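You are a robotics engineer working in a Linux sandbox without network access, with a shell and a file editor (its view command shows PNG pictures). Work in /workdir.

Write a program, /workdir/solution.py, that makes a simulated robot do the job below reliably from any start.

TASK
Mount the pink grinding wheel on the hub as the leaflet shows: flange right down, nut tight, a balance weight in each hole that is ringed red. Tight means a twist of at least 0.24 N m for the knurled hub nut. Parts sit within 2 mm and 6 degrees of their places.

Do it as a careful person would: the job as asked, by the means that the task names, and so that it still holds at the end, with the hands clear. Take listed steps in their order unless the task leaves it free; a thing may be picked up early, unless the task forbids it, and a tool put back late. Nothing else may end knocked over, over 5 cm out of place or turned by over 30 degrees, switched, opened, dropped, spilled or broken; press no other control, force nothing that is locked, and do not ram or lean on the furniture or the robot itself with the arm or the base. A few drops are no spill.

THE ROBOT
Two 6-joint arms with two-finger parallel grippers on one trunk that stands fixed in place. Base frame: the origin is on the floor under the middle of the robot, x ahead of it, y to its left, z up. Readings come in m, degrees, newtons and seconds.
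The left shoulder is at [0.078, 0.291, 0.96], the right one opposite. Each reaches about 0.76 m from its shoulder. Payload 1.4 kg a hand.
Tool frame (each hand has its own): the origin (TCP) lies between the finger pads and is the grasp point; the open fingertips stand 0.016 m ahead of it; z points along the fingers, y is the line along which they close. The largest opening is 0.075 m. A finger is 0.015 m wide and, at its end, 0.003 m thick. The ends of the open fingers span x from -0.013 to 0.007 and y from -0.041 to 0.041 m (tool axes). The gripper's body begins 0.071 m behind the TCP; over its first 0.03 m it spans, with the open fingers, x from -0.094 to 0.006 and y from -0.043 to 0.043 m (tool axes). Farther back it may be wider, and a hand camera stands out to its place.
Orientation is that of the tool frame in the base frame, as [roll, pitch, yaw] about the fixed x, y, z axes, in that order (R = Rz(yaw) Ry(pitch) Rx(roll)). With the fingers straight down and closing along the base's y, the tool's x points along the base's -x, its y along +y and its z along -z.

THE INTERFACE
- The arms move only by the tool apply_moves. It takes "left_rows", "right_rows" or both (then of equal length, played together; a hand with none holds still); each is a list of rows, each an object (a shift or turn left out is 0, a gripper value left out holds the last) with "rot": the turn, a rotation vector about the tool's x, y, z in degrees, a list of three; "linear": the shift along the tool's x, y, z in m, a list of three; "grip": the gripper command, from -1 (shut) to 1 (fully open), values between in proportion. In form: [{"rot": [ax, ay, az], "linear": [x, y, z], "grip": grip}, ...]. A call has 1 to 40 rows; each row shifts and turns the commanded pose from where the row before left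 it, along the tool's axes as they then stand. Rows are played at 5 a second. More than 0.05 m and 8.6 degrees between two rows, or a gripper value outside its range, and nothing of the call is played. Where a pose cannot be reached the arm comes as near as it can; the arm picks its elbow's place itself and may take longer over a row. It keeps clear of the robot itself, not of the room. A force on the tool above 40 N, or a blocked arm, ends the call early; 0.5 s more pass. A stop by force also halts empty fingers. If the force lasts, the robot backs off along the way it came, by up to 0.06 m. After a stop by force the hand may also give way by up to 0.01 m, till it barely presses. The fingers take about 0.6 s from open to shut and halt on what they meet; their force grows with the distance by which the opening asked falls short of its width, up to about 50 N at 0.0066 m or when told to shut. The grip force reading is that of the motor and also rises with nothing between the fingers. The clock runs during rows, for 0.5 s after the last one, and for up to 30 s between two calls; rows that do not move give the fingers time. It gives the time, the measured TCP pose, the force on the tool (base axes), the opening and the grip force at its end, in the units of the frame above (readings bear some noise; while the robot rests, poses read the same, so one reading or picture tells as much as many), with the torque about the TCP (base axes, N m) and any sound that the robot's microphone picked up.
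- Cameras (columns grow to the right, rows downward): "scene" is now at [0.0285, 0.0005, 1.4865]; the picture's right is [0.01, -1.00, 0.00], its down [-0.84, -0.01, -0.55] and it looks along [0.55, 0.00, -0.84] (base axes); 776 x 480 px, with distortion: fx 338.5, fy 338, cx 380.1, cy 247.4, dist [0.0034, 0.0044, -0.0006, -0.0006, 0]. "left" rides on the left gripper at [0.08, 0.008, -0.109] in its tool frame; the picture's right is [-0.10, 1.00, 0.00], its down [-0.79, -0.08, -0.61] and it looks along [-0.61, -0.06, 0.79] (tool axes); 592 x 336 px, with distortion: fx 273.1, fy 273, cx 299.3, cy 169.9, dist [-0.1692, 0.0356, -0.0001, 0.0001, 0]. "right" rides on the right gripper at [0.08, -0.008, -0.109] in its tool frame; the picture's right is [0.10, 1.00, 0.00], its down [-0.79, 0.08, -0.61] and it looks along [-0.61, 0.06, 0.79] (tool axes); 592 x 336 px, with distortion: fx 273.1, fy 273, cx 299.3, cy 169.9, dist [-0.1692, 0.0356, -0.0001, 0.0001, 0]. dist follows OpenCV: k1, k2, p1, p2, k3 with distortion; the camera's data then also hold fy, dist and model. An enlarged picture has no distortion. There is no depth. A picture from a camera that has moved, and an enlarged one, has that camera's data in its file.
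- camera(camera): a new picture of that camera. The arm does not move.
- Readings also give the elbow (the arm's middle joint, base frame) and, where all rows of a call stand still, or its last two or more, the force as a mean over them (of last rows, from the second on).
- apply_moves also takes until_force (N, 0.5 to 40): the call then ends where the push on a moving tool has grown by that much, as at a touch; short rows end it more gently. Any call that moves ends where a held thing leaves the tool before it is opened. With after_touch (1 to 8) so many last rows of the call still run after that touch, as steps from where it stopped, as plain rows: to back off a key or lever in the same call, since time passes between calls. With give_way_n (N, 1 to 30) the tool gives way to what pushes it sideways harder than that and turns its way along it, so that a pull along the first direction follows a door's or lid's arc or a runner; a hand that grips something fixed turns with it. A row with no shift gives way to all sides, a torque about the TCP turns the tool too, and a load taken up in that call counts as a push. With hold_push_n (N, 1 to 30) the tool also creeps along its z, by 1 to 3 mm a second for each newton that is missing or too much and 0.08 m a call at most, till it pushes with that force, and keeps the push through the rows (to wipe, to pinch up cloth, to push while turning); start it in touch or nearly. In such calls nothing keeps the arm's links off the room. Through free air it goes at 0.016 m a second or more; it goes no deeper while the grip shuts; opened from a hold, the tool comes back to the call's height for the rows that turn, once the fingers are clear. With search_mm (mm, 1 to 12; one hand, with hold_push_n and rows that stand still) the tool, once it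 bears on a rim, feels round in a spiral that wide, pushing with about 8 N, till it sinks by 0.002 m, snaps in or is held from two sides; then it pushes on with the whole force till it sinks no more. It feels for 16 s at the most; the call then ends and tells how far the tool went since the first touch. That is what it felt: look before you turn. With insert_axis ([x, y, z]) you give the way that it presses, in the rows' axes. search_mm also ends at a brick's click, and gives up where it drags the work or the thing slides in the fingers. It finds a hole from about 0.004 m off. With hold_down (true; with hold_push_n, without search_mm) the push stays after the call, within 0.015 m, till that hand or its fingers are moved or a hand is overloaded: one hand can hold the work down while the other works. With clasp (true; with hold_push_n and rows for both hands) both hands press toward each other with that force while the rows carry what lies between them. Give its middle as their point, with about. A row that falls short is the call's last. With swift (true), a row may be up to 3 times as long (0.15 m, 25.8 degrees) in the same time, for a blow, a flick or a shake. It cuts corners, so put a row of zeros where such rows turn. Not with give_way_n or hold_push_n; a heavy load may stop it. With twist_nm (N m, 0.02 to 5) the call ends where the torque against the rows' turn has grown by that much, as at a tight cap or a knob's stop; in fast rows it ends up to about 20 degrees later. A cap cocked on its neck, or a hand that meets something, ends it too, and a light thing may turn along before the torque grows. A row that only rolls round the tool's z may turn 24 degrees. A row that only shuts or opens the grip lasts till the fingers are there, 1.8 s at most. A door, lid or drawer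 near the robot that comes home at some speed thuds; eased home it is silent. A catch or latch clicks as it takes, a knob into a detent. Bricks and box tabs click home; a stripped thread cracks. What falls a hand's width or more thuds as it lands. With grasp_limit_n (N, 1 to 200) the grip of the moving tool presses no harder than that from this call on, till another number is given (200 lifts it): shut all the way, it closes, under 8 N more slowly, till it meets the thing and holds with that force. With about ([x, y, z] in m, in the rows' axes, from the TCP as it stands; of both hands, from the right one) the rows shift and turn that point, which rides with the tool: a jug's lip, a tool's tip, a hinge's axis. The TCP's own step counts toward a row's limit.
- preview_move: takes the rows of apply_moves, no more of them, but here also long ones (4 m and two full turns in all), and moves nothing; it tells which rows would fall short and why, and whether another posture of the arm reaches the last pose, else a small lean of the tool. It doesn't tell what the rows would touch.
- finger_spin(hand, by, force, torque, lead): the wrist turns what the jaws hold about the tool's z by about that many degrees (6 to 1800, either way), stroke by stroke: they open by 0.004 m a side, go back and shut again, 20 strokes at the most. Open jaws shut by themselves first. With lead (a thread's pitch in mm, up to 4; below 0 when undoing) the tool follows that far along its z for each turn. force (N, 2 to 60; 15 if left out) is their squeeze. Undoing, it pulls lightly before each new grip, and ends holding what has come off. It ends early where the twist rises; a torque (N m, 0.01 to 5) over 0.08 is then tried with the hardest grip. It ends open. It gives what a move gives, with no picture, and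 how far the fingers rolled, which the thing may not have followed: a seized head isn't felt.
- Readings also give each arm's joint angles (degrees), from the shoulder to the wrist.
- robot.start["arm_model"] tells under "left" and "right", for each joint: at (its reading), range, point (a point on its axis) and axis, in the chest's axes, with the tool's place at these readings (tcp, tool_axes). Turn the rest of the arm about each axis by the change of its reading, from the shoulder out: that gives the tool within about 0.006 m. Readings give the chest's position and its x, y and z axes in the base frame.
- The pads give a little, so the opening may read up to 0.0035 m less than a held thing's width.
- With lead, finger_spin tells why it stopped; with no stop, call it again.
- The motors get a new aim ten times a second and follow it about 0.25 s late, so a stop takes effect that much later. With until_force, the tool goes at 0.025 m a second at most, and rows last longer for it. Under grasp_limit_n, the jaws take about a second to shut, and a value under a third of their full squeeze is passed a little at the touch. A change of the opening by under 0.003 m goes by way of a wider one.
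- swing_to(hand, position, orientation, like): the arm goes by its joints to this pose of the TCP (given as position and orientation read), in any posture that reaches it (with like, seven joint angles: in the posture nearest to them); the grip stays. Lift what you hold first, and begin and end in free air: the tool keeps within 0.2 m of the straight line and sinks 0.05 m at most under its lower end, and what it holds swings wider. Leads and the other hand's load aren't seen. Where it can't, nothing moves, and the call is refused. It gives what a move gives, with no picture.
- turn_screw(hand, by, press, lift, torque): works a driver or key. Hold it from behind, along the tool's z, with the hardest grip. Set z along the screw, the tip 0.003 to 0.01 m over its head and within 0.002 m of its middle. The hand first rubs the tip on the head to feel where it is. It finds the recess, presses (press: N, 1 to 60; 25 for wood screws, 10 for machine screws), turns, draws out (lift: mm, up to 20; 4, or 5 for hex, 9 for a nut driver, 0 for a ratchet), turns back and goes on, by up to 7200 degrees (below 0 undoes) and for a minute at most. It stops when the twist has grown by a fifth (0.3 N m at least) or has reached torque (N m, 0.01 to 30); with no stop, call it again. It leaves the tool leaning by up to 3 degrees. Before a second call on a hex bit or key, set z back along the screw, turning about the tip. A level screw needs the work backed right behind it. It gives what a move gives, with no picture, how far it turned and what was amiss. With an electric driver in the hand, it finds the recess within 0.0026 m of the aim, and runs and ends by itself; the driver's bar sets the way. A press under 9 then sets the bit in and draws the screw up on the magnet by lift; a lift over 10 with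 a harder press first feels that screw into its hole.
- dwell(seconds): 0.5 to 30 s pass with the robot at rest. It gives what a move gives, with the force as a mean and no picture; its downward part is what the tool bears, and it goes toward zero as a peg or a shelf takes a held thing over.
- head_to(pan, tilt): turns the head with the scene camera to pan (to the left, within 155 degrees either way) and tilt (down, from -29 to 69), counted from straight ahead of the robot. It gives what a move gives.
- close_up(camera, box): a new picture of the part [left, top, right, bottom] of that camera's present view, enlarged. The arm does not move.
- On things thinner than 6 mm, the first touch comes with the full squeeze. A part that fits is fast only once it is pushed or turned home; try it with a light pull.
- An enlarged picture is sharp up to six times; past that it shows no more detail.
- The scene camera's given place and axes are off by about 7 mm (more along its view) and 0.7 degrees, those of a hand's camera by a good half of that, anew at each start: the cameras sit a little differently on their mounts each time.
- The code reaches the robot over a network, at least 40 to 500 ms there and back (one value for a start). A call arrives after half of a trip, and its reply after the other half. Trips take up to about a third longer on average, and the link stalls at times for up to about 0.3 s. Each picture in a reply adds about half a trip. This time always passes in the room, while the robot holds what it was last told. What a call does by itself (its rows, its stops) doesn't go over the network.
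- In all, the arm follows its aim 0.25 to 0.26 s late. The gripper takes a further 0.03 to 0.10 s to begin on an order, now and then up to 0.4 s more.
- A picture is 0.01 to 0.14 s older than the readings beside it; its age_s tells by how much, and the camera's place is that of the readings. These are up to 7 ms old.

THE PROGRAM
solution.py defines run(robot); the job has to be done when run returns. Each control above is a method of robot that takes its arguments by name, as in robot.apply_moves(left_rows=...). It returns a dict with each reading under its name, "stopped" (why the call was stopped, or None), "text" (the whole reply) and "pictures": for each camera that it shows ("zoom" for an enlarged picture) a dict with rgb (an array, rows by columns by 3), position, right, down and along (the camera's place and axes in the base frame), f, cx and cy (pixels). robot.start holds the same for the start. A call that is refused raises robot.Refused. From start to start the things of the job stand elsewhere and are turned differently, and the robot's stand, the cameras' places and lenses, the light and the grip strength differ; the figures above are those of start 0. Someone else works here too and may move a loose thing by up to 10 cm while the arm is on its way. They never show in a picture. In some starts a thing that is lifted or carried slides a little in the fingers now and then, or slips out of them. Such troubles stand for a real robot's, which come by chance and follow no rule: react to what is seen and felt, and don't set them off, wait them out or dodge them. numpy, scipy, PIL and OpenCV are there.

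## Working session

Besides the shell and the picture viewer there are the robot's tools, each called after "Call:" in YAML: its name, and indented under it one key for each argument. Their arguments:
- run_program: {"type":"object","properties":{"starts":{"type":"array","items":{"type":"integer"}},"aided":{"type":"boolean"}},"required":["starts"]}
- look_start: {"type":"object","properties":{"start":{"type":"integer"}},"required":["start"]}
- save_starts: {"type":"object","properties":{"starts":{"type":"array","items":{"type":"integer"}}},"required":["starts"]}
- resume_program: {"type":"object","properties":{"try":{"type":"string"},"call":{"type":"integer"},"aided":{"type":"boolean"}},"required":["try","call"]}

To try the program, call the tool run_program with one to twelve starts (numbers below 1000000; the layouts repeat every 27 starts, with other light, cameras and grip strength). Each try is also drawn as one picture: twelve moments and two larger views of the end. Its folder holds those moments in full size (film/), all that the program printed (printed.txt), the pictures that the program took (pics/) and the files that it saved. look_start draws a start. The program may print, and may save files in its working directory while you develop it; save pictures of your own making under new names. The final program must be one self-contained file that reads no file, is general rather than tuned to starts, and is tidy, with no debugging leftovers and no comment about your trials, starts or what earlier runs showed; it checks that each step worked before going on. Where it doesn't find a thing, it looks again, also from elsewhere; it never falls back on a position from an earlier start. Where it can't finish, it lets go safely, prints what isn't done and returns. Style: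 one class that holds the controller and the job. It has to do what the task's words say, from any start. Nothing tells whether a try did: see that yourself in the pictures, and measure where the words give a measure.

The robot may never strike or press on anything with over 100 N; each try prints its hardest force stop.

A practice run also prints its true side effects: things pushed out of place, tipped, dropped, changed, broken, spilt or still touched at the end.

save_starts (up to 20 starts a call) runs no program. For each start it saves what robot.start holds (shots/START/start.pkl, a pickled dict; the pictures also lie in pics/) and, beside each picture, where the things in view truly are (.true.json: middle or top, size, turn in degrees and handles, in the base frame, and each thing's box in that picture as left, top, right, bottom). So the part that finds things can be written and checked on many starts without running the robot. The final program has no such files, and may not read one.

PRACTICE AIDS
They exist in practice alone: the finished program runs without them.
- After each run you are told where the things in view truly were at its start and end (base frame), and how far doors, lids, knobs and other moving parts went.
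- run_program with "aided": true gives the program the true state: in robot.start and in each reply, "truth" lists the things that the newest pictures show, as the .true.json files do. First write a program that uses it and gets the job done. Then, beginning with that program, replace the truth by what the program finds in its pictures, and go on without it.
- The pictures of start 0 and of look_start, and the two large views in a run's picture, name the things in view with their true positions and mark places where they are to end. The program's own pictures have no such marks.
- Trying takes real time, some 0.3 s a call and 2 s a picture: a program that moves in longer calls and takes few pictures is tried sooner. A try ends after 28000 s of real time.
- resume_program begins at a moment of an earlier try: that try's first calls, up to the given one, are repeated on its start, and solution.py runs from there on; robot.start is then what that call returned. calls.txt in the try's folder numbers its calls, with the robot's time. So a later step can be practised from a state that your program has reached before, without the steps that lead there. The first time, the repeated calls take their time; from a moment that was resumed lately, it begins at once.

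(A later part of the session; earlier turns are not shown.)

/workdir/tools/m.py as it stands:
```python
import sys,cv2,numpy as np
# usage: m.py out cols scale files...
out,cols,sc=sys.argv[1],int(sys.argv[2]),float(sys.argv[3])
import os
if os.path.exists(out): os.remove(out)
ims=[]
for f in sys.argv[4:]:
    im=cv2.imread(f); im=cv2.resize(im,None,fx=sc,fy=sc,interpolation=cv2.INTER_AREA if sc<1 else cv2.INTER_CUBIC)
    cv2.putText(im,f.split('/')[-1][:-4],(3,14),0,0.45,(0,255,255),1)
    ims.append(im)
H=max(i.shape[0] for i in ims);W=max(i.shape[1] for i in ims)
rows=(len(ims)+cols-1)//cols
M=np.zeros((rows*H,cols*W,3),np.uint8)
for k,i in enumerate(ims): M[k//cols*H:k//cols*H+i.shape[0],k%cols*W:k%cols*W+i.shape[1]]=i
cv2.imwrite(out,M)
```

```bash
cd /workdir && cat src/f_plan.py src/g_handle.py
```

```text
    # ------------------------------------------------------------ planning

    def awkwardness(self, name, poses, opening, rise=0.05):
        """For each arm, the cost of working at tool poses: near joint limits or other things."""
        stations = np.array([poses, poses @ shift(z=-0.035), shift(z=rise) @ poses])
        costs = np.zeros((len(self.arms), *poses.shape[:-2]))
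        for arm, cost in zip(self.arms, costs):
            joints = self.joints_for(arm, stations)
            spare = np.fmin(margin(joints).min(0), 500 * pedestal_gap(arm, joints[0]) - 2)
            cost += np.exp((8 - spare) / 3.5)
            near = spare > -15
            if near.any():
                room = self.room(arm, joints[:, near], opening, name, 0.15).min(0)
                stretch = np.exp((45 - joints[0, near, 2]) / 8)
                cost[near] += (np.exp((0.004 - room) / 0.002) + stretch
                               + ((joints[0, near, 4:] / (70, 120)) ** 2).sum(1))
        return costs

    def plan(self, name, manner):
        """Cheapest way to carry a part: cost, manner, arm, grasp, and the part's pose at the end.

        Only the flange has to end at a given turn. It, or a weight that has fallen over, may be
        set down on the way for a new grip.
        """
        start = self.poses[name]
        lying = manner == 'weight' and tilt(start) > 45
        options, lean_costs = grasps(manner, lying)
        seats, cants = shift(z=0.037 * (manner == 'ring')) @ self.seat(name) @ options, [0]
        if manner == 'wheel':
            cants = [0, -5, 5]    # the play in its cradle extends the reach
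            # Unless it hangs straight down it swivels; held aslant it leaves room under the hand.
            lean_costs = lean_costs + (norm((start @ options - start)[..., :2, 3], axis=2)
                                       * (tilt(start) > 45) / 0.012) ** 2
            seats = seats @ turn('x', 3 * seats[..., 2, 1])
            seats[..., 2, 3] += 0.009
        taking = np.min([self.awkwardness(name, start @ options @ turn('x', cant), OPENINGS[manner])
                         + abs(cant) for cant in cants], 0)
        giving = self.awkwardness(name, seats, RELEASES[manner]) + lean_costs
        ways = [(seats, giving, turns, 0) for turns in range(len(options))]
        if name == 'flange':    # its turn is known only while it stands upright
            ways = ways[:1] if tilt(start) < 45 else []
        onward = giving.min(1, keepdims=True) if lying else giving
        for spot in self.free_spots(name) if lying or name == 'flange' else ():
            for resting in self.restings(name)[1][::3] if lying else [np.eye(4)]:
                stops = spot @ resting @ options
                stopping = self.awkwardness(name, stops, OPENINGS[kind(name)])
                ways += [(stops, stopping + lean_costs * (not lying), turns,
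                          10 + (np.roll(stopping, -turns, 1) + onward).min())
                         for turns in range(1 if lying else len(options))]
        totals = np.array([taking + np.roll(costs, -turns, 1) + rest
                           for _, costs, turns, rest in ways])
        way, arm, i, j = np.unravel_index(totals.argmin(), totals.shape)
        tools, _, turns, _ = ways[way]
        end = np.roll(tools, -turns, 0)[i, j] @ inv(options[i, j])
        return totals.min(), manner, self.arms[arm], options[i, j], end

    def pair_weights(self):
        """Pairs the two weights with the two holes in the easier way."""
        weights = self.poses.keys() & PARTS[3:]
        pairings, costs = (self.ringed, self.ringed[::-1]), []
        for self.ringed in pairings:
            costs.append(sum(self.plan(name, 'weight')[0] for name in weights))
        self.ringed = pairings[np.argmin(costs)]

    def space(self, name, places):
        """How far each place on the bench lies from all things but one."""
        parts = [posts_of(body, pose) for body, pose in self.bodies(self.poses, name)]
        posts = np.array(sum(parts, self.clutter))
        return (norm(places[:, None, :2] - posts[:, :2], axis=2) - posts[:, 2]).min(1)

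    def plan_slide(self):
        """Best way to draw the flange nearer, fingertips in its bore: cost, arm and tool poses."""
        pose, ways = upright(self.poses['flange']), []
        azimuths, leans, rolls = np.mgrid[0:360:10, 20:56:5, -90:91:45].reshape(3, -1)
        hooks = (pose @ shift(z=0.021) @ leaning(azimuths, leans) @ turn('z', rolls)
                 @ shift(0.002, 0, -0.012))
        hooking, grips = self.awkwardness('flange', hooks, 0, 0.02), pose @ grasps('flange')[0]
        for step in 0.06 * turn('z', np.arange(0, 360, 20))[:, :3, 0]:
            spaces = self.space('flange', pose[:3, 3] + np.linspace(0, step, 4))
            costs = (hooking + self.awkwardness('flange', shift(*step) @ hooks, 0, 0.02)
                     + self.awkwardness('flange', shift(*step) @ grips, OPENINGS['flange']).min()
                     + UNSAFE * (spaces.min() < min(spaces[0], 0.045)))
            side, i = np.unravel_index(costs.argmin(), costs.shape)
            tools = [shift(z=0.012), np.eye(4), shift(*step)] @ hooks[i]
            ways.append((costs.min(), self.arms[side], tools))
        return min(ways, key=lambda way: way[0])

    def plan_turning(self):
        """Best way to turn the flange right side up: cost, arm, grasp, hold and pose at the end."""
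        turns, slopes = np.mgrid[0:360:10, 25:46:5].reshape(2, -1)
        rims = turn('z', turns) @ shift(-0.038, 0, 0.01) @ turn('y', -slopes) @ shift(z=-0.014)
        tipped = turn('z', turns) @ shift(0.038) @ turn('y', slopes) @ shift(-0.038)
        ends, ways = np.vstack([spot @ tipped for spot in self.free_spots('flange')]), []
        for pinch in leaning(0, 90) @ turn('z', [-90, 90]) @ shift(0.002, 0, -0.005):
            grips, hold = rims @ pinch, inv(shift(-0.038, 0, 0.005) @ pinch)
            taking = self.awkwardness('flange', self.poses['flange'] @ grips, OPENINGS['disc'])
            giving = self.awkwardness('flange', ends @ inv(hold), RELEASES['disc'])
            giving += 20 * (1 - ends[:, 2, 2])    # the flatter, the softer it lands
            ways += [(take.min() + give.min(), arm, grips[take.argmin()], hold, ends[give.argmin()])
                     for arm, take, give in zip(self.arms, taking, giving)]
        return min(ways, key=lambda way: way[0])

    def free_spots(self, name):
        """Places around the hub, in easy reach, where the scene camera shows plain bench."""
        grid = np.mgrid[-1:1:21j, -1:1:21j, :1].reshape(3, -1).T
        disc = grid[norm(grid, axis=1) < 1]
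        places = self.poses['hub'][:3, 3] + 0.25 * disc
        pixels = project(self.scene, places[:, None] + 0.055 * disc)
        plain = np.all([np.ptp(sample(tint(self.scene, mix), pixels), axis=1) < most
                        for mix, most in (((1, 0, 0), 0.45), (BLUE, 0.2))], 0)
        space = self.space(name, places)
        reach = np.max([norm(places - arm.base, axis=1) for arm in self.arms], 0)
        order = np.argsort(0.1 * reach - np.minimum(space, 0.075))
        places = places[order][(plain & (space > 0.05))[order]]
        for _ in range(5):
            if len(places):
                yield shift(*places[0])
                places = places[norm(places - places[0], axis=1) > 0.08]

    def seat(self, name):
        if kind(name) == 'weight':
            x, y = np.divide(self.ringed[PARTS.index(name) - 3], 1000)
            return self.poses['flange'] @ shift(x, y, SEATS['weight'] - SEATS['flange'])
        return self.poses['hub'] @ shift(z=SEATS[name])

    # ------------------------------------------------------------ handling

    def home_in(self, arm, name, span):
        """Ties the arm to a loose part by a look with its camera."""
        body, pose = self.shapes[name], self.poses[name]
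        others = self.bodies(self.poses, name)
        if name == 'wheel' and tilt(pose) > 80:
            others.append((CRADLE, shift(*pose[:3, 3])))
        view = self.zoom_on(arm, body, pose, span)
        seen, matched, _ = locate([view], body, [pose], span, belief(span * 1000, 1.5), others)
        correction = shift(*(pose - seen)[:3, 3])
        view['pose'], seen = correction @ view['pose'], correction @ seen
        if name == 'flange' and tilt(seen) < 45 and boss_shows(view, seen, others):
            seen = face_mark(view, body, seen, 3)
        if matched < MATCHED or np.degrees(norm(gap(pose, seen)[3:])) > 12:
            raise RuntimeError(f'the {name} is not where it was')
        arm.offset = correction @ arm.offset

    def pick(self, arm, name, manner, grasp, span):
        """Grips a part that lies within span of where it was seen."""
        self.grip(arm, 0.075)
        wanted = self.poses[name] @ grasp
        goal, short = [self.tool(arm, self.nearest_joints(arm, wanted @ shift(z=z)))
                       for z in (0, -0.035)]
        lookout = shift(z=0.02) @ short
        edge_on = manner == 'wheel'    # from the grasp itself its face does not show
        if edge_on:
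            lookout = shift(z=0.03) @ lookout @ shift(y=0.09 * np.sign(goal[2, 1] - goal[0, 1] / 2))
        look = None if edge_on else lambda: self.home_in(arm, name, 0.008)
        self.travel(arm, self.nearest_joints(arm, lookout))
        self.home_in(arm, name, span)
        self.grip(arm, OPENINGS[manner])
        self.straight(arm, short)
        self.settle(arm, short, 2.5, 5, look=look)
        arm.engaged = True
        self.straight(arm, goal @ shift(z=-0.001))
        self.settle(arm, goal, 1.5 if edge_on else 0.8, look=look)
        self.grip(arm, 0)
        if abs(self.opening(arm) + 0.001 - WIDTHS[manner]) > 0.003:
            raise RuntimeError(f'the fingers missed the {name}')
        arm.held, arm.manner, arm.hold = name, manner, inv(grasp)
        arm.origin = arm.offset, arm.hold, self.tool(arm) @ arm.hold

    def lift(self, arm, height):
        """Raises the held part to that height; a flange also comes out from under the wheel."""
        goal = self.tool(arm) @ arm.hold
        away = (goal - self.poses['hub'])[:2, 3]
        if arm.held == 'flange' and goal[2, 3] < self.bench + 0.05 and norm(away) < 0.115:
            goal[:2, 3] += away * (0.115 / norm(away) - 1)
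        goal[2, 3] = height
        for _ in range(3):
            if (self.tool(arm) @ arm.hold)[2, 3] < height - 0.008:
                self.straight(arm, goal @ inv(arm.hold))

    def take_bearings(self, arm, span):
        """Ties the arm to the hub by a look at it and at what is on it."""
        body, hub, stack = self.shapes['hub'], self.poses['hub'], ['hub', *self.mounted[:2]]
        if 'flange' in stack:    # its holes show the turn
            hub = self.poses['flange'] @ shift(z=-SEATS['flange'])
        # The turn about the hub doesn't always show; this keeps it from drifting.
        arm.offset = hub @ turn('z', -heading(arm.offset) / 5) @ inv(hub) @ arm.offset
        for name in stack[1:]:
            body = stacked(body, self.shapes[name], SEATS[name] * 1000)
        others = [(self.shapes[name], self.tool(arm) @ arm.hold if name == arm.held else pose)
                  for name, pose in self.poses.items() if name not in stack]
        for span in (span, 3 * span):
            views = [self.zoom_on(arm, self.shapes[stack[-1]], self.poses[stack[-1]], span)]
            guesses = hub @ turn('z', [0, -8, 8] if 'flange' in stack and span > 0.01 else [0])
            prior = belief(span * 1000, 1)
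            seen, matched, _ = locate(views, body, guesses, span, prior, others)
            top = seen @ shift(z=SEATS['flange'])
            if 'flange' in stack:    # the wheel has play, so the last word goes to the flange
                top, _, _ = refine(views, self.shapes['flange'], top, top, prior,
                                   [*others, (body, seen)], [3] * 3)
            if matched > MATCHED:
                arm.offset = hub @ shift(z=SEATS['flange']) @ inv(top) @ arm.offset
                return
        raise RuntimeError(f'the {arm.name} camera does not find the hub')

    def check_hold(self, arm, span):
        """Finds how the part now lies in the fingers."""
        body, tool = self.shapes[arm.held], self.tool(arm)
        guess = tool @ arm.hold
        others = self.bodies(['hub', *self.mounted])
        # The hand's camera sees a wheel edge on, and behind a ring it can't see the hub.
        cameras = dict(wheel=[None, arm], ring=[None]).get(arm.manner, [arm])
        for span, swivels, least in ((span, [0], MATCHED), (0.02, range(-30, 31, 15), GLIMPSED)):
            views = [self.zoom_on(camera, body, guess, span) for camera in cameras]
            prior = belief((span * 1000, 1.5, span * 1000), (3, 8, 3), tool)
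            pose, matched, _ = locate(views, body, tool @ turn('y', swivels) @ arm.hold, span,
                                      prior, others)
            if matched > least:
                unseen = 0 if body['mark'] else heading(inv(guess) @ pose)    # a round part's turn
                arm.hold = inv(tool) @ pose @ turn('z', -unseen)
                return
        raise RuntimeError(f'the {arm.held} does not show in the fingers')

    def sight(self, arm):
        """Takes a fresh look at the held part, and at the hub unless the part hides it."""
        if arm.manner != 'ring':
            with suppress(RuntimeError):
                self.take_bearings(arm, 0.005)
        self.check_hold(arm, 0.005)

    def sunk(self, arm, rim):
        """Millimetres by which the held part is past a rim; at most zero if it is beside it."""
        away = (self.tool(arm) @ arm.hold - rim)[:3, 3] * 1000
        beside = norm(away[:2]) > 2 + 6 * RIMS[kind(arm.held)][0][2]
        return min(-away[2], 0) if beside else -away[2]

    def on_hub(self, arm, depth=PAST):
        top = shift(z=RIMS[kind(arm.held)][0][0] / 1000)
        return self.sunk(arm, top @ self.seat(arm.held)) > depth

    def enter(self, arm, rim, across):
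        """Lines the held part up over a rim that it meets in that pose, and lets it past."""
        def look():
            self.sight(arm)
            if was_on and not self.on_hub(arm, 0):
                raise RuntimeError(f'the {arm.held} has come off again')

        was_on, angle = self.on_hub(arm), (1.5, 1.5, 10 if arm.held == 'wheel' else 1.5)
        for _ in range(5):
            above = shift(*(0, 0, -0.001) - self.dip_step(arm, 0.0045)[1]) @ rim
            self.settle(arm, above, across, 2.5, angle, look)
            for depth in (0.012, 0.021, 0.03):    # the shoulder may stick
                self.dip(arm, depth)
                self.sight(arm)
                if self.sunk(arm, rim) > -0.6:
                    break
            for depth, push, mouth in ((0, 2.5, -9), (0.004, 4, 0.7)):
                if mouth < self.sunk(arm, rim) < PAST:
                    self.work_in(arm, shift(z=-depth) @ self.tool(arm) @ arm.hold, push)
                    self.sight(arm)
            if self.sunk(arm, rim) > PAST:
                return self.ease(arm)
            self.straight(arm, shift(z=0.012) @ self.tool(arm))
        raise RuntimeError(f'the {arm.held} does not go on')

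    @staticmethod
    def unload(arm):
        """Forgets the hand's load; gives its name."""
        name, arm.held, arm.hold = arm.held, None, np.eye(4)
        arm.bias, arm.doubt = np.zeros(6), np.tile(np.eye(2) * 0.1, (6, 1, 1))
        return name

    def release(self, arm):
        self.poses[arm.held] = self.tool(arm) @ arm.hold
        self.ease(arm)
        self.unload(arm)
        self.ease(arm)
        self.grip(arm, RELEASES[arm.manner])
        self.back_out(arm)

    def back_out(self, arm):
        self.straight(arm, self.tool(arm) @ shift(z=-0.035))
        arm.engaged = False

    def place(self, arm, end):
        """Carries the held part to the hub and lets it down as far as it goes."""
        seat, (aim, enough, _) = self.seat(arm.held), DEPTHS[kind(arm.held)]
        end = shift(*(seat - end)[:3, 3]) @ end
        rims = [(shift(*self.poses['hub'][:2, 0] * aside / 1000, height / 1000) @ end, across)
                for height, aside, across in RIMS[kind(arm.held)]]
        over = shift(z=0.025) @ rims[0][0] @ inv(arm.hold)
        arm.offset = arm.stand
        self.travel(arm, self.nearest_joints(arm, shift(z=0.03) @ over))
        self.straight(arm, over)
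        self.take_bearings(arm, 0.015)
        self.check_hold(arm, 0.015)
        for rim, across in rims:
            self.enter(arm, rim, across)
        self.sight(arm)
        for _ in range(3):
            if (self.tool(arm) @ arm.hold - seat)[2, 3] > enough / 1000:
                self.work_in(arm, shift(z=aim / 1000) @ end)
                self.sight(arm)
        if not self.on_hub(arm):
            raise RuntimeError(f'the {arm.held} has come off again')
        self.release(arm)

    def hang_up(self, arm, end):
        """Lets a wheel that is held as a ring down over the stud, and leaves it to slide on."""
        aside = 0.07 * (end @ inv(arm.hold) - end)[:2, 3]    # room for the finger in its bore
        rim = shift(*aside, RIMS['wheel'][0][0] / 1000 - 0.037) @ end
        arm.offset = arm.stand
        self.travel(arm, self.nearest_joints(arm, shift(z=0.04) @ rim @ inv(arm.hold)))
        self.enter(arm, rim, 1.2)
        self.work_in(arm, shift(*aside) @ end)
        self.release(arm)

    def press_home(self, name):
        """Presses on a part that has jammed askew, with a fingertip on either side of the shaft."""
        pose, (options, lean_costs) = self.poses[name], grasps('nut')
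        tools = shift(*pose[:3, 3] + (0, 0, 0.018)) @ options
        uphill = np.abs(tools[..., :2, 1] @ pose[:2, 2]) / (norm(pose[:2, 2]) + 0.01)
        costs = self.awkwardness(name, tools, 0.056) + lean_costs - 5 * uphill
        side, i, j = np.unravel_index(costs.argmin(), costs.shape)
        self.press(self.arms[side], name, 0.056, tools[i, j], tools[i, j])

    def press(self, arm, name, opening, start, *tools):
        """Lines the tool up at start, then bears down on a part through the further poses."""
        self.grip(arm, 0.056)
        self.travel(arm, self.nearest_joints(arm, shift(z=0.06) @ start))
        self.home_in(arm, name, 0.02)
        self.grip(arm, opening)
        self.settle(arm, self.tool(arm, self.nearest_joints(arm, shift(z=0.05) @ start)), 3, 5)
        self.settle(arm, start, 2, 3, look=lambda: self.home_in(arm, name, 0.008))
        for tool in tools:
            self.work_in(arm, tool, 5)
        self.straight(arm, shift(z=0.06) @ self.tool(arm))

    def set_down(self, arm, pose):
        """Puts the held part down on the bench or in its cradle, feeling for it."""
        self.travel(arm, self.nearest_joints(arm, shift(z=0.06) @ pose @ inv(arm.hold)))
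        for aside in (0, 0.002, -0.002, 0.004, -0.004) if arm.held == 'wheel' else ():
            self.settle(arm, shift(z=0.04) @ pose @ shift(z=aside), 0.7, 3, 0.7)
            self.dip(arm, 0.03)
            if (self.tool(arm) @ arm.hold - pose)[2, 3] < 0.026:    # it has found the slot
                break
        self.straight(arm, shift(z=0.015) @ pose @ inv(arm.hold))
        for depth in (0, 0.007, 0.014, 0.021):
            self.work_in(arm, shift(z=-depth) @ pose)
            height = (self.tool(arm) @ arm.hold - pose)[2, 3]
            if height > 0.005 - depth:
                break
        if height > 0.02:
            raise RuntimeError(f'something is under the {arm.held}')
        self.release(arm)

    def deliver(self, arm, end):
        """Lifts the held part and takes it to the hub, or to a stopover on the bench."""
        self.lift(arm, self.poses[arm.held][2, 3] + 0.055)
        if arm.manner == 'ring':
            self.hang_up(arm, end)
        elif norm((end - self.seat(arm.held))[:2, 3]) < 0.01:
            self.place(arm, end)
        else:
            self.set_down(arm, end)

    def turn_over(self, span):
        """Pinches the capsized flange at its rim and lays it down right side up."""
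        cost, arm, grasp, hold, end = self.plan_turning()
        if cost > UNSAFE:
            raise RuntimeError('there is no safe way to turn the flange over')
        self.pick(arm, 'flange', 'disc', grasp, span)
        arm.hold = hold    # the pinch tips it into line with the fingers
        self.deliver(arm, end)
```

```bash
cd /workdir && cat src/i_job.py
```

```text
    # ------------------------------------------------------------ the job

    def advance(self, name, tries):
        """Does the next thing that a part needs."""
        for arm in self.arms:
            if not arm.sightings:
                self.calibrate(arm)
        if name not in self.poses:
            self.search(name)
        if name == 'nut' and self.threaded:
            return self.screw()
        span = min(0.015 + 0.005 * tries, 0.04)
        if name == 'flange' and tilt(self.poses[name]) > 135:
            return self.turn_over(span)
        away = (self.poses[name] - self.seat(name))[:3, 3] * 1000
        if name in ('wheel', 'flange') and norm(away) < RIMS[name][-1][0] - 2:
            self.jams[name] += 1
            if self.jams[name] % 3:    # every third time it is taken off and put on anew
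                return self.press_home(name)
        if name == 'first weight':
            self.pair_weights()
        on_bench = self.poses[name][2, 3] < self.bench + 0.06
        manners = ['wheel', 'ring'] if name == 'wheel' and on_bench else [kind(name)]
        cost, manner, arm, grasp, end = min(self.plan(name, manner) for manner in manners)
        if name == 'flange' and on_bench and cost > STRAINED:
            effort, hand, tools = self.plan_slide()
            if effort < min(cost, UNSAFE):
                return self.press(hand, name, 0, *tools)
        if cost > UNSAFE:
            raise RuntimeError(f'there is no safe way to grip the {name}')
        self.pick(arm, name, manner, grasp, span)
        for last in (False, False, True):    # another go is safer than putting it back
            try:
                return self.deliver(arm, end)
            except RuntimeError:
                if last or not arm.held or self.on_hub(arm):
                    raise

    def let_go(self, arm):
        """Frees a hand after a failed step; its load stays on the hub or goes back where it was."""
        if arm.held and self.on_hub(arm):
            self.release(arm)
        elif arm.held:
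            arm.offset, arm.hold, pose = arm.origin
            self.set_down(arm, pose)
        elif arm.engaged:
            arm.engaged = False    # if it can't back out, it leaves upwards
            self.grip(arm, max(self.opening(arm), min(self.opening(arm) + 0.015, 0.044)))
            self.back_out(arm)

    def give_up(self):
        for arm in self.arms:
            with suppress(*self.troubles):
                self.let_go(arm)
                self.park(arm)
            if arm.held:
                print(f'The {arm.name} hand finds no safe place for the {arm.held} and keeps it.')
        print(f'Not done: mounting the {", the ".join(PARTS[len(self.mounted):])}.')

    def work(self):
        """Looks how far the job has got and does the next step, till all parts are on."""
        tries = dict.fromkeys(PARTS, 0)
        while len(self.mounted) < len(PARTS):
            name = PARTS[len(self.mounted)]
            if tries[name] > MOST_TRIES:
                return self.give_up()
            tries[name] += 1
            try:
                for arm in self.arms:
                    self.let_go(arm)
                self.survey()
                for name in PARTS[len(self.mounted):][:1]:
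                    if tries[name] <= MOST_TRIES:
                        self.advance(name, tries[name])
            except self.troubles as problem:
                print(f'While mounting the {name}: {problem}.')
        print('Done: wheel, flange, nut and both weights are mounted.')


def run(robot):
    WheelMounter(robot).work()
```

```bash
cd /workdir && cp runs/089_start196/cp0197_nut.pkl data/cp/s196_197.pkl; cp runs/089_start196/cp0225_nut.pkl data/cp/s196_225.pkl; cp runs/089_start196/cp0211_nut.pkl data/cp/s196_211.pkl; R=runs/089_start196; python3 tools/m.py /tmp/a.png 3 0.8 $R/fit0195_nut.jpg $R/fit0200_nut.jpg $R/fit0214_nut.jpg $R/fit0223_nut.jpg $R/fit0228_nut.jpg $R/fit0262_nut.jpg; awk -F'[][ ]' '$2>=197 && $2<=223' $R/log.txt | cut -c1-200
```

```text
[197 t242.7]   fit weight q 0.66 d [ 1.4 -1.5 -0.6 -0.6  0.2  0.2] at [ 453.1 -240.4  742.2] tilt 0.6
[197 t242.7]   fit weight q 0.44 d [  6.6   3.7  -0.3   0.    0.1 -29.2] at [ 444.2 -235.4  748.5] tilt 90.1
[197 t242.7] PLAN nut 108.6 left lean 45 [ -9.  73.  44.  80.  44. 117.] [-29.  26. 110.  -5.   3.  -3.] [496.31  39.02 842.72]
[197 t242.7] PICK ['left', 'nut', 'nut', 0.02]
[198 t246.5]   grip (0.075,) 0.0747 0.0
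[199 t252.7]     follow l 1 [ -6.  69.  40.  81.  44. 113.] err [ 0.5  -0.18 -1.41 -4.34  0.42 -1.27] bias [-0.   0.1 -0.   0.5  0.   0.2] lag [0.4 1.7 1.  1.9 1.3 1.2]
[200 t252.7]   fit nut q 0.17 d [-9.4 -9.2  5.6  0.5 -2.1  0. ] at [486.5 109.6 746.5] tilt 1.0
[200 t252.7] PROBLEM the nut is not where it was.
[200 t252.7] SURVEY []
[201 t259.4]     follow l 1 [50. -5. 85. 79.  0.  0.] err [-0.17  0.34 -0.   -0.53  0.11  0.18] bias [ 0.  -0.  -0.   0.6 -0.   0.2] lag [0.4 1.8 1.  1.8 1.3 1.3]
[207 t262.2]   fit flange q 0.81 d [  0.4   0.3 -19.5  -0.    0.1  -0.1] at [496.6  39.1 820.8] tilt 0.8
[207 t262.2] INSPECT flange q 0.81 aside 0.3 height 0.6 tilt 0.9 yaw -0.1
[208 t262.2]   fit nut q 0.38 d [-9.7 -0.4 -1.3  0.  -0.   0. ] at [486.6  38.6 850.1] tilt 0.7
[208 t262.2] INSPECT nut q 0.23 aside 0.2 height -6.4 tilt 0.7 yaw 0.1
[209 t262.2]   fit nut q 0.73 d [-1.1 -3.4 -2.  -0.6  1.  -0.2] at [495.9 119.  740.8] tilt 1.1
[210 t262.2]   fit weight q 0.75 d [ 0.1 -0.1 -0.1 -0.6  0.2 -0.1] at [ 380.1 -177.5  742.7] tilt 0.6
[211 t262.2]   fit weight q 0.66 d [ 0.1 -0.1 -0.6 -0.5  0.2  0.1] at [ 453.1 -240.4  742.1] tilt 0.6
[211 t262.2]   fit weight q 0.47 d [  5.4   6.2  -0.5   0.    0.3 -34.6] at [ 444.4 -235.6  748.2] tilt 90.3
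[211 t262.2] PLAN nut 89.9 left lean 45 [-10.  72.  47.  78.  44. 115.] [-29.  26. 110.  -5.   3.  -3.] [496.31  39.02 842.72]
[211 t262.2] PICK ['left', 'nut', 'nut', 0.025]
[212 t265.9]   grip (0.075,) 0.0747 0.1
[213 t272.1]     follow l 1 [ -6.  69.  41.  81.  43. 113.] err [ 0.71 -0.27 -0.9  -3.22 -0.52 -0.96] bias [-0.1  0.   0.2  0.8  0.1  0.4] lag [0.5 1.8 0.8 1.9 1.4 1.4]
[214 t272.1]   fit nut q 0.15 d [-35.3 -10.1   9.3  -0.7   0.4   0. ] at [460.6 108.9 750.1] tilt 1.8
[214 t272.1] PROBLEM the nut is not where it was.
[214 t272.1] SURVEY []
[215 t278.8]     follow l 1 [50. -5. 85. 80.  0.  0.] err [-0.04  0.15  0.03  0.42  0.16  0.04] bias [-0.1 -0.   0.2  0.7  0.1  0.4] lag [0.5 1.8 0.8 2.  1.4 1.4]
[221 t281.6]   fit flange q 0.80 d [  0.4   0.3 -19.6  -0.    0.1  -0.2] at [496.7  39.1 820.7] tilt 0.8
[221 t281.6] INSPECT flange q 0.80 aside 0.3 height 0.6 tilt 0.9 yaw -0.2
[222 t281.6]   fit nut q 0.37 d [-10.1  -0.5  -0.8   0.   -0.    0.1] at [486.3  38.6 850.6] tilt 0.7
[222 t281.6] INSPECT nut q 0.24 aside 0.2 height -6.5 tilt 0.7 yaw 0.1
[223 t281.6]   fit nut q 0.71 d [-0.6 -7.5 -0.9 -0.5  0.6 -0.3] at [499.4 107.7 741.8] tilt 0.8
```

View /tmp/a.png

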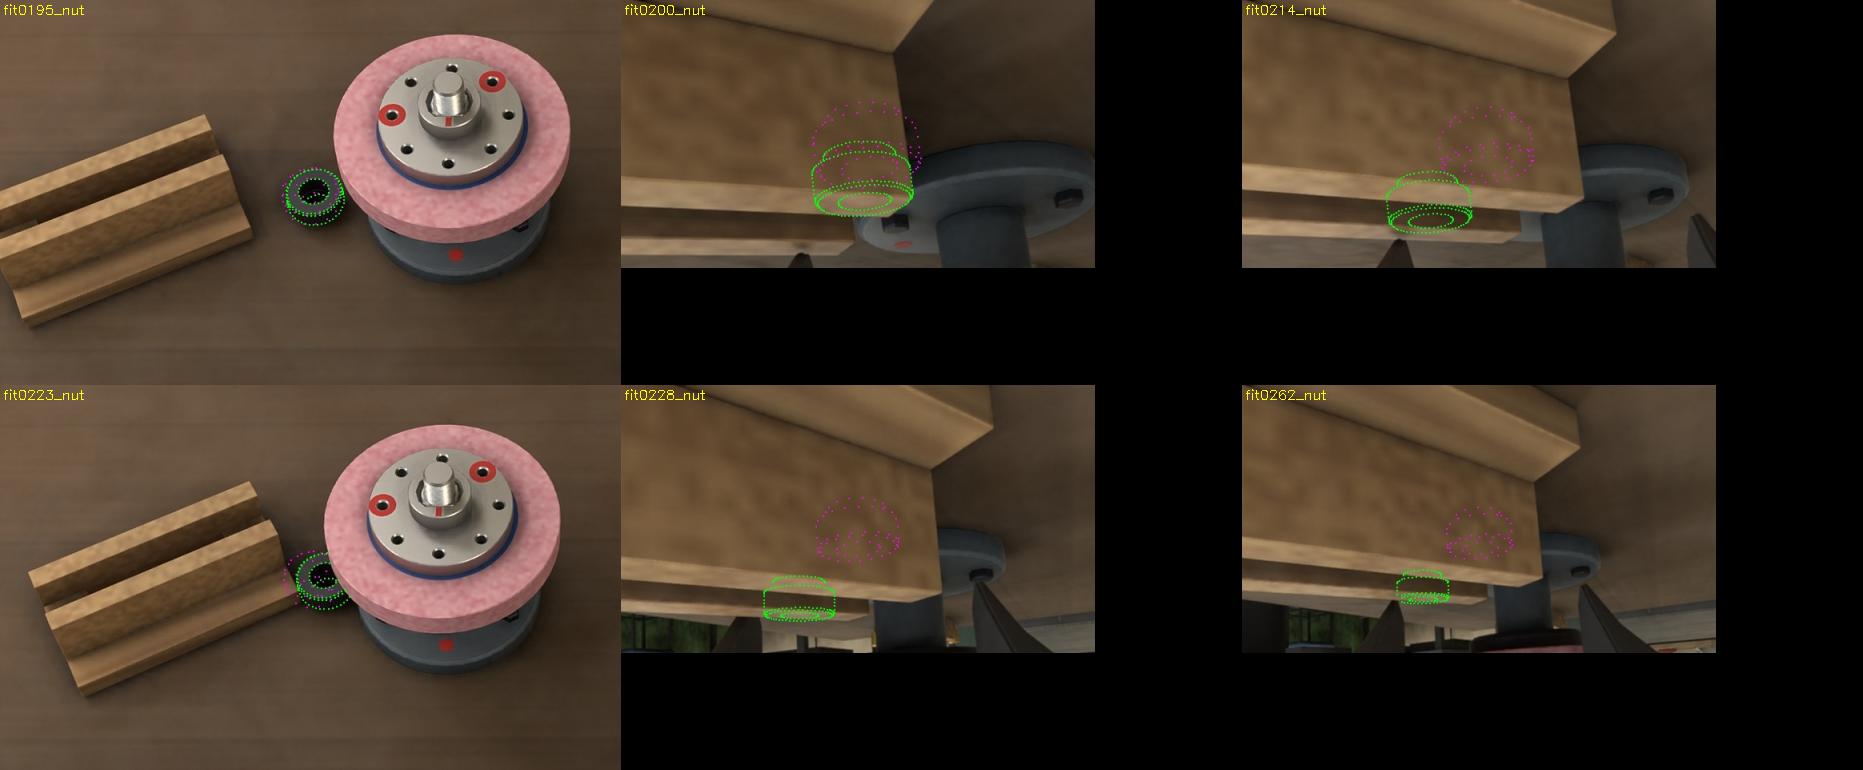

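View /workdir/runs/089_start196/film.png

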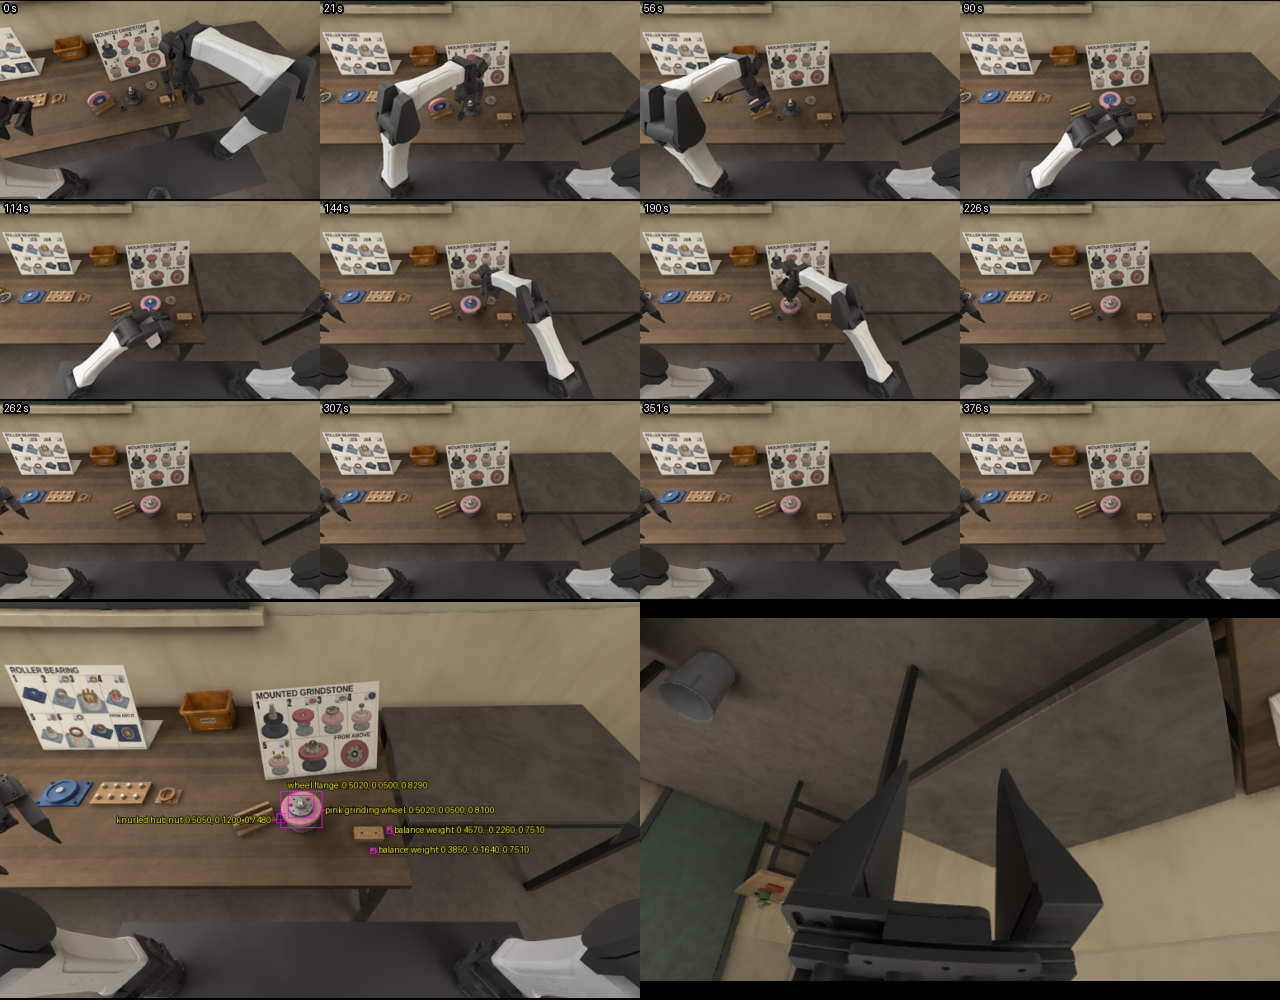

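```bash
cd /workdir && sed -n 262,400p src/d_class.py; sed -n 1,12p src/e_look.py; cat tools/lib.py | head -40; grep -n "def hand_pieces" -A45 src/*.py | cut -d- -f3- | head -90
```

```text
        scale = np.sqrt(belief((across, across, upward), angle))
        if arm.held:    # what counts is where a dip will take it
            scale[:2, 2] = self.dip_step(arm, 1000 / across)[1][:2]
        learnt = arm.bias.copy(), arm.friction.copy(), arm.kick.copy()
        first = inv(arm.offset) @ goal
        for count in range(20):
            if look:
                look()
            if norm((inv(arm.offset) @ goal - first)[:3, 3]) > 0.025:
                raise RuntimeError(f'the work moves away from the {arm.name} hand')
            joints, weighting = self.joints(arm), scale / max(1, count / 10)
            error = weighting @ gap(self.tool(arm) @ arm.hold, goal)
            slopes = weighting @ jacobian(arm, joints + arm.zero, arm.hold)
            step = self.easiest_step(slopes, error, joints + self.sag(arm, joints), arm.friction)
            if np.abs(error).max() < 1 or not step.any():
                break
            if np.abs(step).max() > 1.2:
                self.follow(arm, joints + step * (np.abs(step) > 0.4), 0.4)
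            else:
                self.tap(arm, step)
        else:    # a hand that rests on something tells nothing about its joints
            arm.bias, arm.friction, arm.kick = learnt
        if np.abs(error[:3]).max() > 4:
            raise RuntimeError(f'the {arm.name} hand does not get into place')

    @staticmethod
    def easiest_step(slopes, error, joints, lag):
        """The joint step that cancels an error with the fewest and the finest joints."""
        options = []
        for used in np.ndindex(*[2] * 6):
            part = slopes * used
            step = np.linalg.solve(part.T @ part + np.eye(6) * 0.05, part.T @ error)
            scatter = norm(part, axis=0) * (ROUGHNESS + 0.15 * np.minimum(np.abs(step), 1))
            command = joints + step + np.sign(step) * (lag + 0.5)
            if not ((command > HIGHEST) & (step > 0) | (command < LOWEST) & (step < 0)).any():
                left = np.abs(error - part @ step)
                cost = np.hypot(norm(left), norm(scatter)) + 4 * max(left.max() - 1, 0)
                options.append((cost, step))
        return min(options, key=lambda option: option[0])[1]

    def line(self, arm, pose):
        """Joint angles along the straight line from the tool to a pose."""
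        start = self.tool(arm)
        step = gap(start, pose)
        shares = np.linspace(0, 1, int(norm(step[:3]) / 0.04) + 2)[1:]
        return [self.nearest_joints(arm, moved(start, step * share)) for share in shares]

    def straight(self, arm, pose):
        self.follow(arm, self.line(arm, pose), 0.4)

    def dip_step(self, arm, depth):
        """The shoulder's turn that lowers the held part by depth, and the shift that it gives."""
        slope = jacobian(arm, self.joints(arm) + arm.zero, arm.hold)[:3, 1]
        return -depth / slope[2], -depth * slope / slope[2]

    def dip(self, arm, depth):
        """Lowers or lifts by the shoulder alone, so that friction keeps the other joints put."""
        joints, command = self.joints(arm), arm.command.copy()
        command[1] = (joints + self.sag(arm, joints) + np.sign(depth) * self.lag(arm, joints))[1]
        command[1] += self.dip_step(arm, depth)[0]
        self.play(arm, self.pace(arm, command, 0.1) + [command])

    def work_in(self, arm, goal, push=0):
        """Presses the held part towards a pose, wiggling the joints so that nothing sticks."""
        start, end = self.joints(arm), self.nearest_joints(arm, goal @ inv(arm.hold))
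        rows = np.arange(1, 31)[:, None]
        wiggle = np.sin(2 * np.pi * (rows / (5, 1, 7.5, 6, 6, 5) + (0, 0.25, 0, 0, 0.25, 0.25)))
        fading = np.clip(np.minimum(rows, 30 - rows) / 4, 0, 1)
        self.play(arm, start + (end - start) * np.minimum(rows / 18, 1) + self.sag(arm, end, push)
                  + 1.3 * self.lag(arm, end) * wiggle * fading)

    def ease(self, arm):
        """Takes all push off the arm where it stands."""
        joints = self.joints(arm)
        self.play(arm, self.pace(arm, joints + self.sag(arm, joints), 0.3))

    def room(self, arm, joints, opening, without, doubt=0):
        """How far the arm and its load stay from all things but one, at each set of joint angles.

        With doubt, points count as that much closer for each metre from the fingers' ends.
        """
        def slack(points):
            return doubt * np.clip(norm(points, axis=-1) - 0.04, 0, 0.08)

        tools, hand = self.tool(arm, joints), hand_points(opening)
        if arm.held:
            hand = np.vstack([hand, carry(arm.hold, part_points(self.shapes[arm.held]))])
        posts, spikes = [(0, 0, 9, self.bench), PEDESTAL, *self.clutter], []
        for name in self.poses.keys() - {without}:
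            posts += posts_of(self.shapes[name], self.poses[name])
            if name not in ('wheel', 'flange'):    # slim enough to get between the hand's points
                spikes += list(carry(self.poses[name], part_points(self.shapes[name])[-24::4]))
        spikes = carry(inv(tools), np.reshape(spikes, (-1, 3)))
        forearm = carry(arm.offset @ forearm_end(arm, joints + arm.zero), FOREARM_POINTS)
        return np.min([clearance(carry(tools, hand), posts, slack(hand)),
                       clearance(forearm, posts, 0.045),
                       (hand_distance(spikes, opening) - slack(spikes)).min(-1, initial=1)], 0)

    def travel(self, arm, goal):
        """Goes to joint angles by the lowest way that keeps hand and load clear of things."""
        start, raises = self.joints(arm), np.array(list(np.ndindex(6, 6)))
        paths = np.array([[start, start + RAISE * a, goal + RAISE * b, goal] for a, b in raises])
        fine = np.hstack([np.linspace(paths[:, i], paths[:, i + 1], count, axis=1)
                          for i, count in enumerate((5, 30, 5))])
        room = self.room(arm, fine, self.opening(arm), arm.held)
        wanted = np.minimum(room[0, 0] + 0.001 * norm(fine - start, axis=2),
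                            room[0, -1] + 0.001 * norm(fine - goal, axis=2))
        best = (1000 * (np.minimum(wanted, 0.04) - room).max(1) + raises.sum(1)).argmin()
        self.follow(arm, paths[best][[False, *(raises[best] > 0), True]], 0.7 if arm.held else 1)

    def park(self, arm):
        aside = np.array([np.sign(arm.base[1]) * 50, -5, 85, 80, 0, 0])
        if np.abs(self.joints(arm) - aside).max() > 8:
            self.travel(arm, aside)
        self.take_command(arm)    # a stop of the other arm resets this one's command too
        arm.offset = arm.stand

    def grip(self, arm, opening, force=200):
        """Sets the opening; at zero the fingers shut with at most that force."""
        rows = [dict(grip=min(opening / 0.0375 - 1, 1)), {}]
        self.note(self.robot.apply_moves(**{arm.name + '_rows': rows}, grasp_limit_n=force))

    # ------------------------------------------------------------ looking

    def bodies(self, names, without=None):
        return [(self.shapes[name], self.poses[name]) for name in names if name != without]

    def zoom(self, arm, middle, radius):
        """Enlarged view of a ball around middle, by an arm's camera or (None) the scene's."""
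        whole = dict(arm.lens, pose=self.tool(arm) @ arm.lens['pose']) if arm else self.scene
        size = np.array(whole['rgb'].shape[1::-1])
        depth = max((middle - whole['pose'][:3, 3]) @ whole['pose'][:3, 2], 0.05)
        half = size * np.clip(radius * whole['f'] / depth / size[1], 1 / 12, 0.48)
        centre = np.clip(project(whole, middle), half, size - half)
import glob,pickle,sys
exec(''.join(open(f).read() for f in sorted(glob.glob('/workdir/src/*.py'))))
np.set_printoptions(precision=2,suppress=True,linewidth=170)
def mkview(p,frame=np.eye(4)):
    v=dict(p);T=np.eye(4);T[:3]=np.c_[p['right'],p['down'],p['along'],p['position']];v['pose']=frame@T;return v
def overlay(view,items,sc=2):
    im=cv2.resize(view['rgb'][...,::-1],None,fx=sc,fy=sc,interpolation=cv2.INTER_CUBIC)
    for body,pose,others,col in items:
        for u,v in outline(view,body,pose,others)[1]:
            if abs(u)<1e4 and abs(v)<1e4: cv2.circle(im,(int((u+.5)*sc),int((v+.5)*sc)),1,col,-1)
    return im
def load(path):
    m=WheelMounter.__new__(WheelMounter);m.__dict__=pickle.load(open(path,'rb'));return m
import re,json
from PIL import Image
def ld(p):
    j=json.load(open(p));j['rgb']=np.array(Image.open(p[:-4]+'png').convert('RGB'));return mkview(j)
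def pics(run):
    zs=[int(l.split()[0]) for l in open(run+'/calls.txt') if l.split()[-1]=='close_up']
    fs=sorted(glob.glob(run+'/pics/*zoom.json'),key=lambda f:int(f.split('/')[-1].split('_')[0]))
    return dict(zip(zs[::-1],fs[::-1]))
src/c_arm.py:75:def hand_pieces(opening):
    """Convex pieces of the fingers, then the gripper's body, the wrist and the camera."""
    boxes = [((-94, -44, 6), (-45, 0, 45), (-71, -105)),
             ((-80, -44, -8), (-38, 38), (-135, -170, -205))]
    camera = [(x, y, z) for x, z in ((103, -124), (90, -104), (45, -115), (45, -135), (85, -138))
              for y in (-21, 21)]
    return ([np.vstack(cuts) for finger in finger_sections(opening)
             for cuts in zip(finger, finger[1:])]
            + [np.stack(np.meshgrid(*box), -1).reshape(-1, 3) / 1000 for box in boxes]
            + [np.array(camera) / 1000])


def hand_points(opening):
    """Points on the hand and on the line of sight from its camera to the fingertips."""
    sight = np.linspace((0.008, 0, 0), (0.06, 0, -0.08), 9)
    slants = finger_sections(opening)[:, 2:-1, :2]
    between = (slants[:, 1:] + slants[:, :-1]).reshape(-1, 3) / 2
    return np.unique(np.vstack([*hand_pieces(opening), between, sight]), axis=0)


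def hand_distance(points, opening):
    """Roughly how far points, given in the tool frame, lie outside the hand."""
    faces = [np.unique(ConvexHull(piece).equations.round(5), axis=0)
             for piece in hand_pieces(opening)]
    return np.min([(points @ face[:, :3].T + face[:, 3]).max(-1) for face in faces], 0)


def part_points(body):
    """Points on the outside of a shape."""
    return np.array([(r * np.cos(a), r * np.sin(a), z) for _, profile in body['solids']
                     for r, z in profile for a in np.radians(range(0, 360, 30))]) / 1000


def posts_of(body, pose):
    """Upright posts (x, y, radius, top) that cover a shape."""
    if abs(pose[2, 2]) > 0.95:
        return [(*pose[:2, 3], r / 1000, pose[2, 3] + pose[2, 2] * z / 1000)
                for r, z in dict(body['solids'][0][1]).items()]
    return [(x, y, 0.004, z) for x, y, z in carry(pose, part_points(body)) if z >= pose[2, 3]]


def clearance(points, posts, slack=0):
    """Least distance from each set of points to the posts; below zero inside one."""
    least = np.full(points.shape[:-2], 0.05)
    low, high = points.reshape(-1, 3).min(0) - 0.1, points.reshape(-1, 3).max(0) + 0.1
    xs, ys, zs = np.moveaxis(points, -1, 0).astype(np.float32, order='C')
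```

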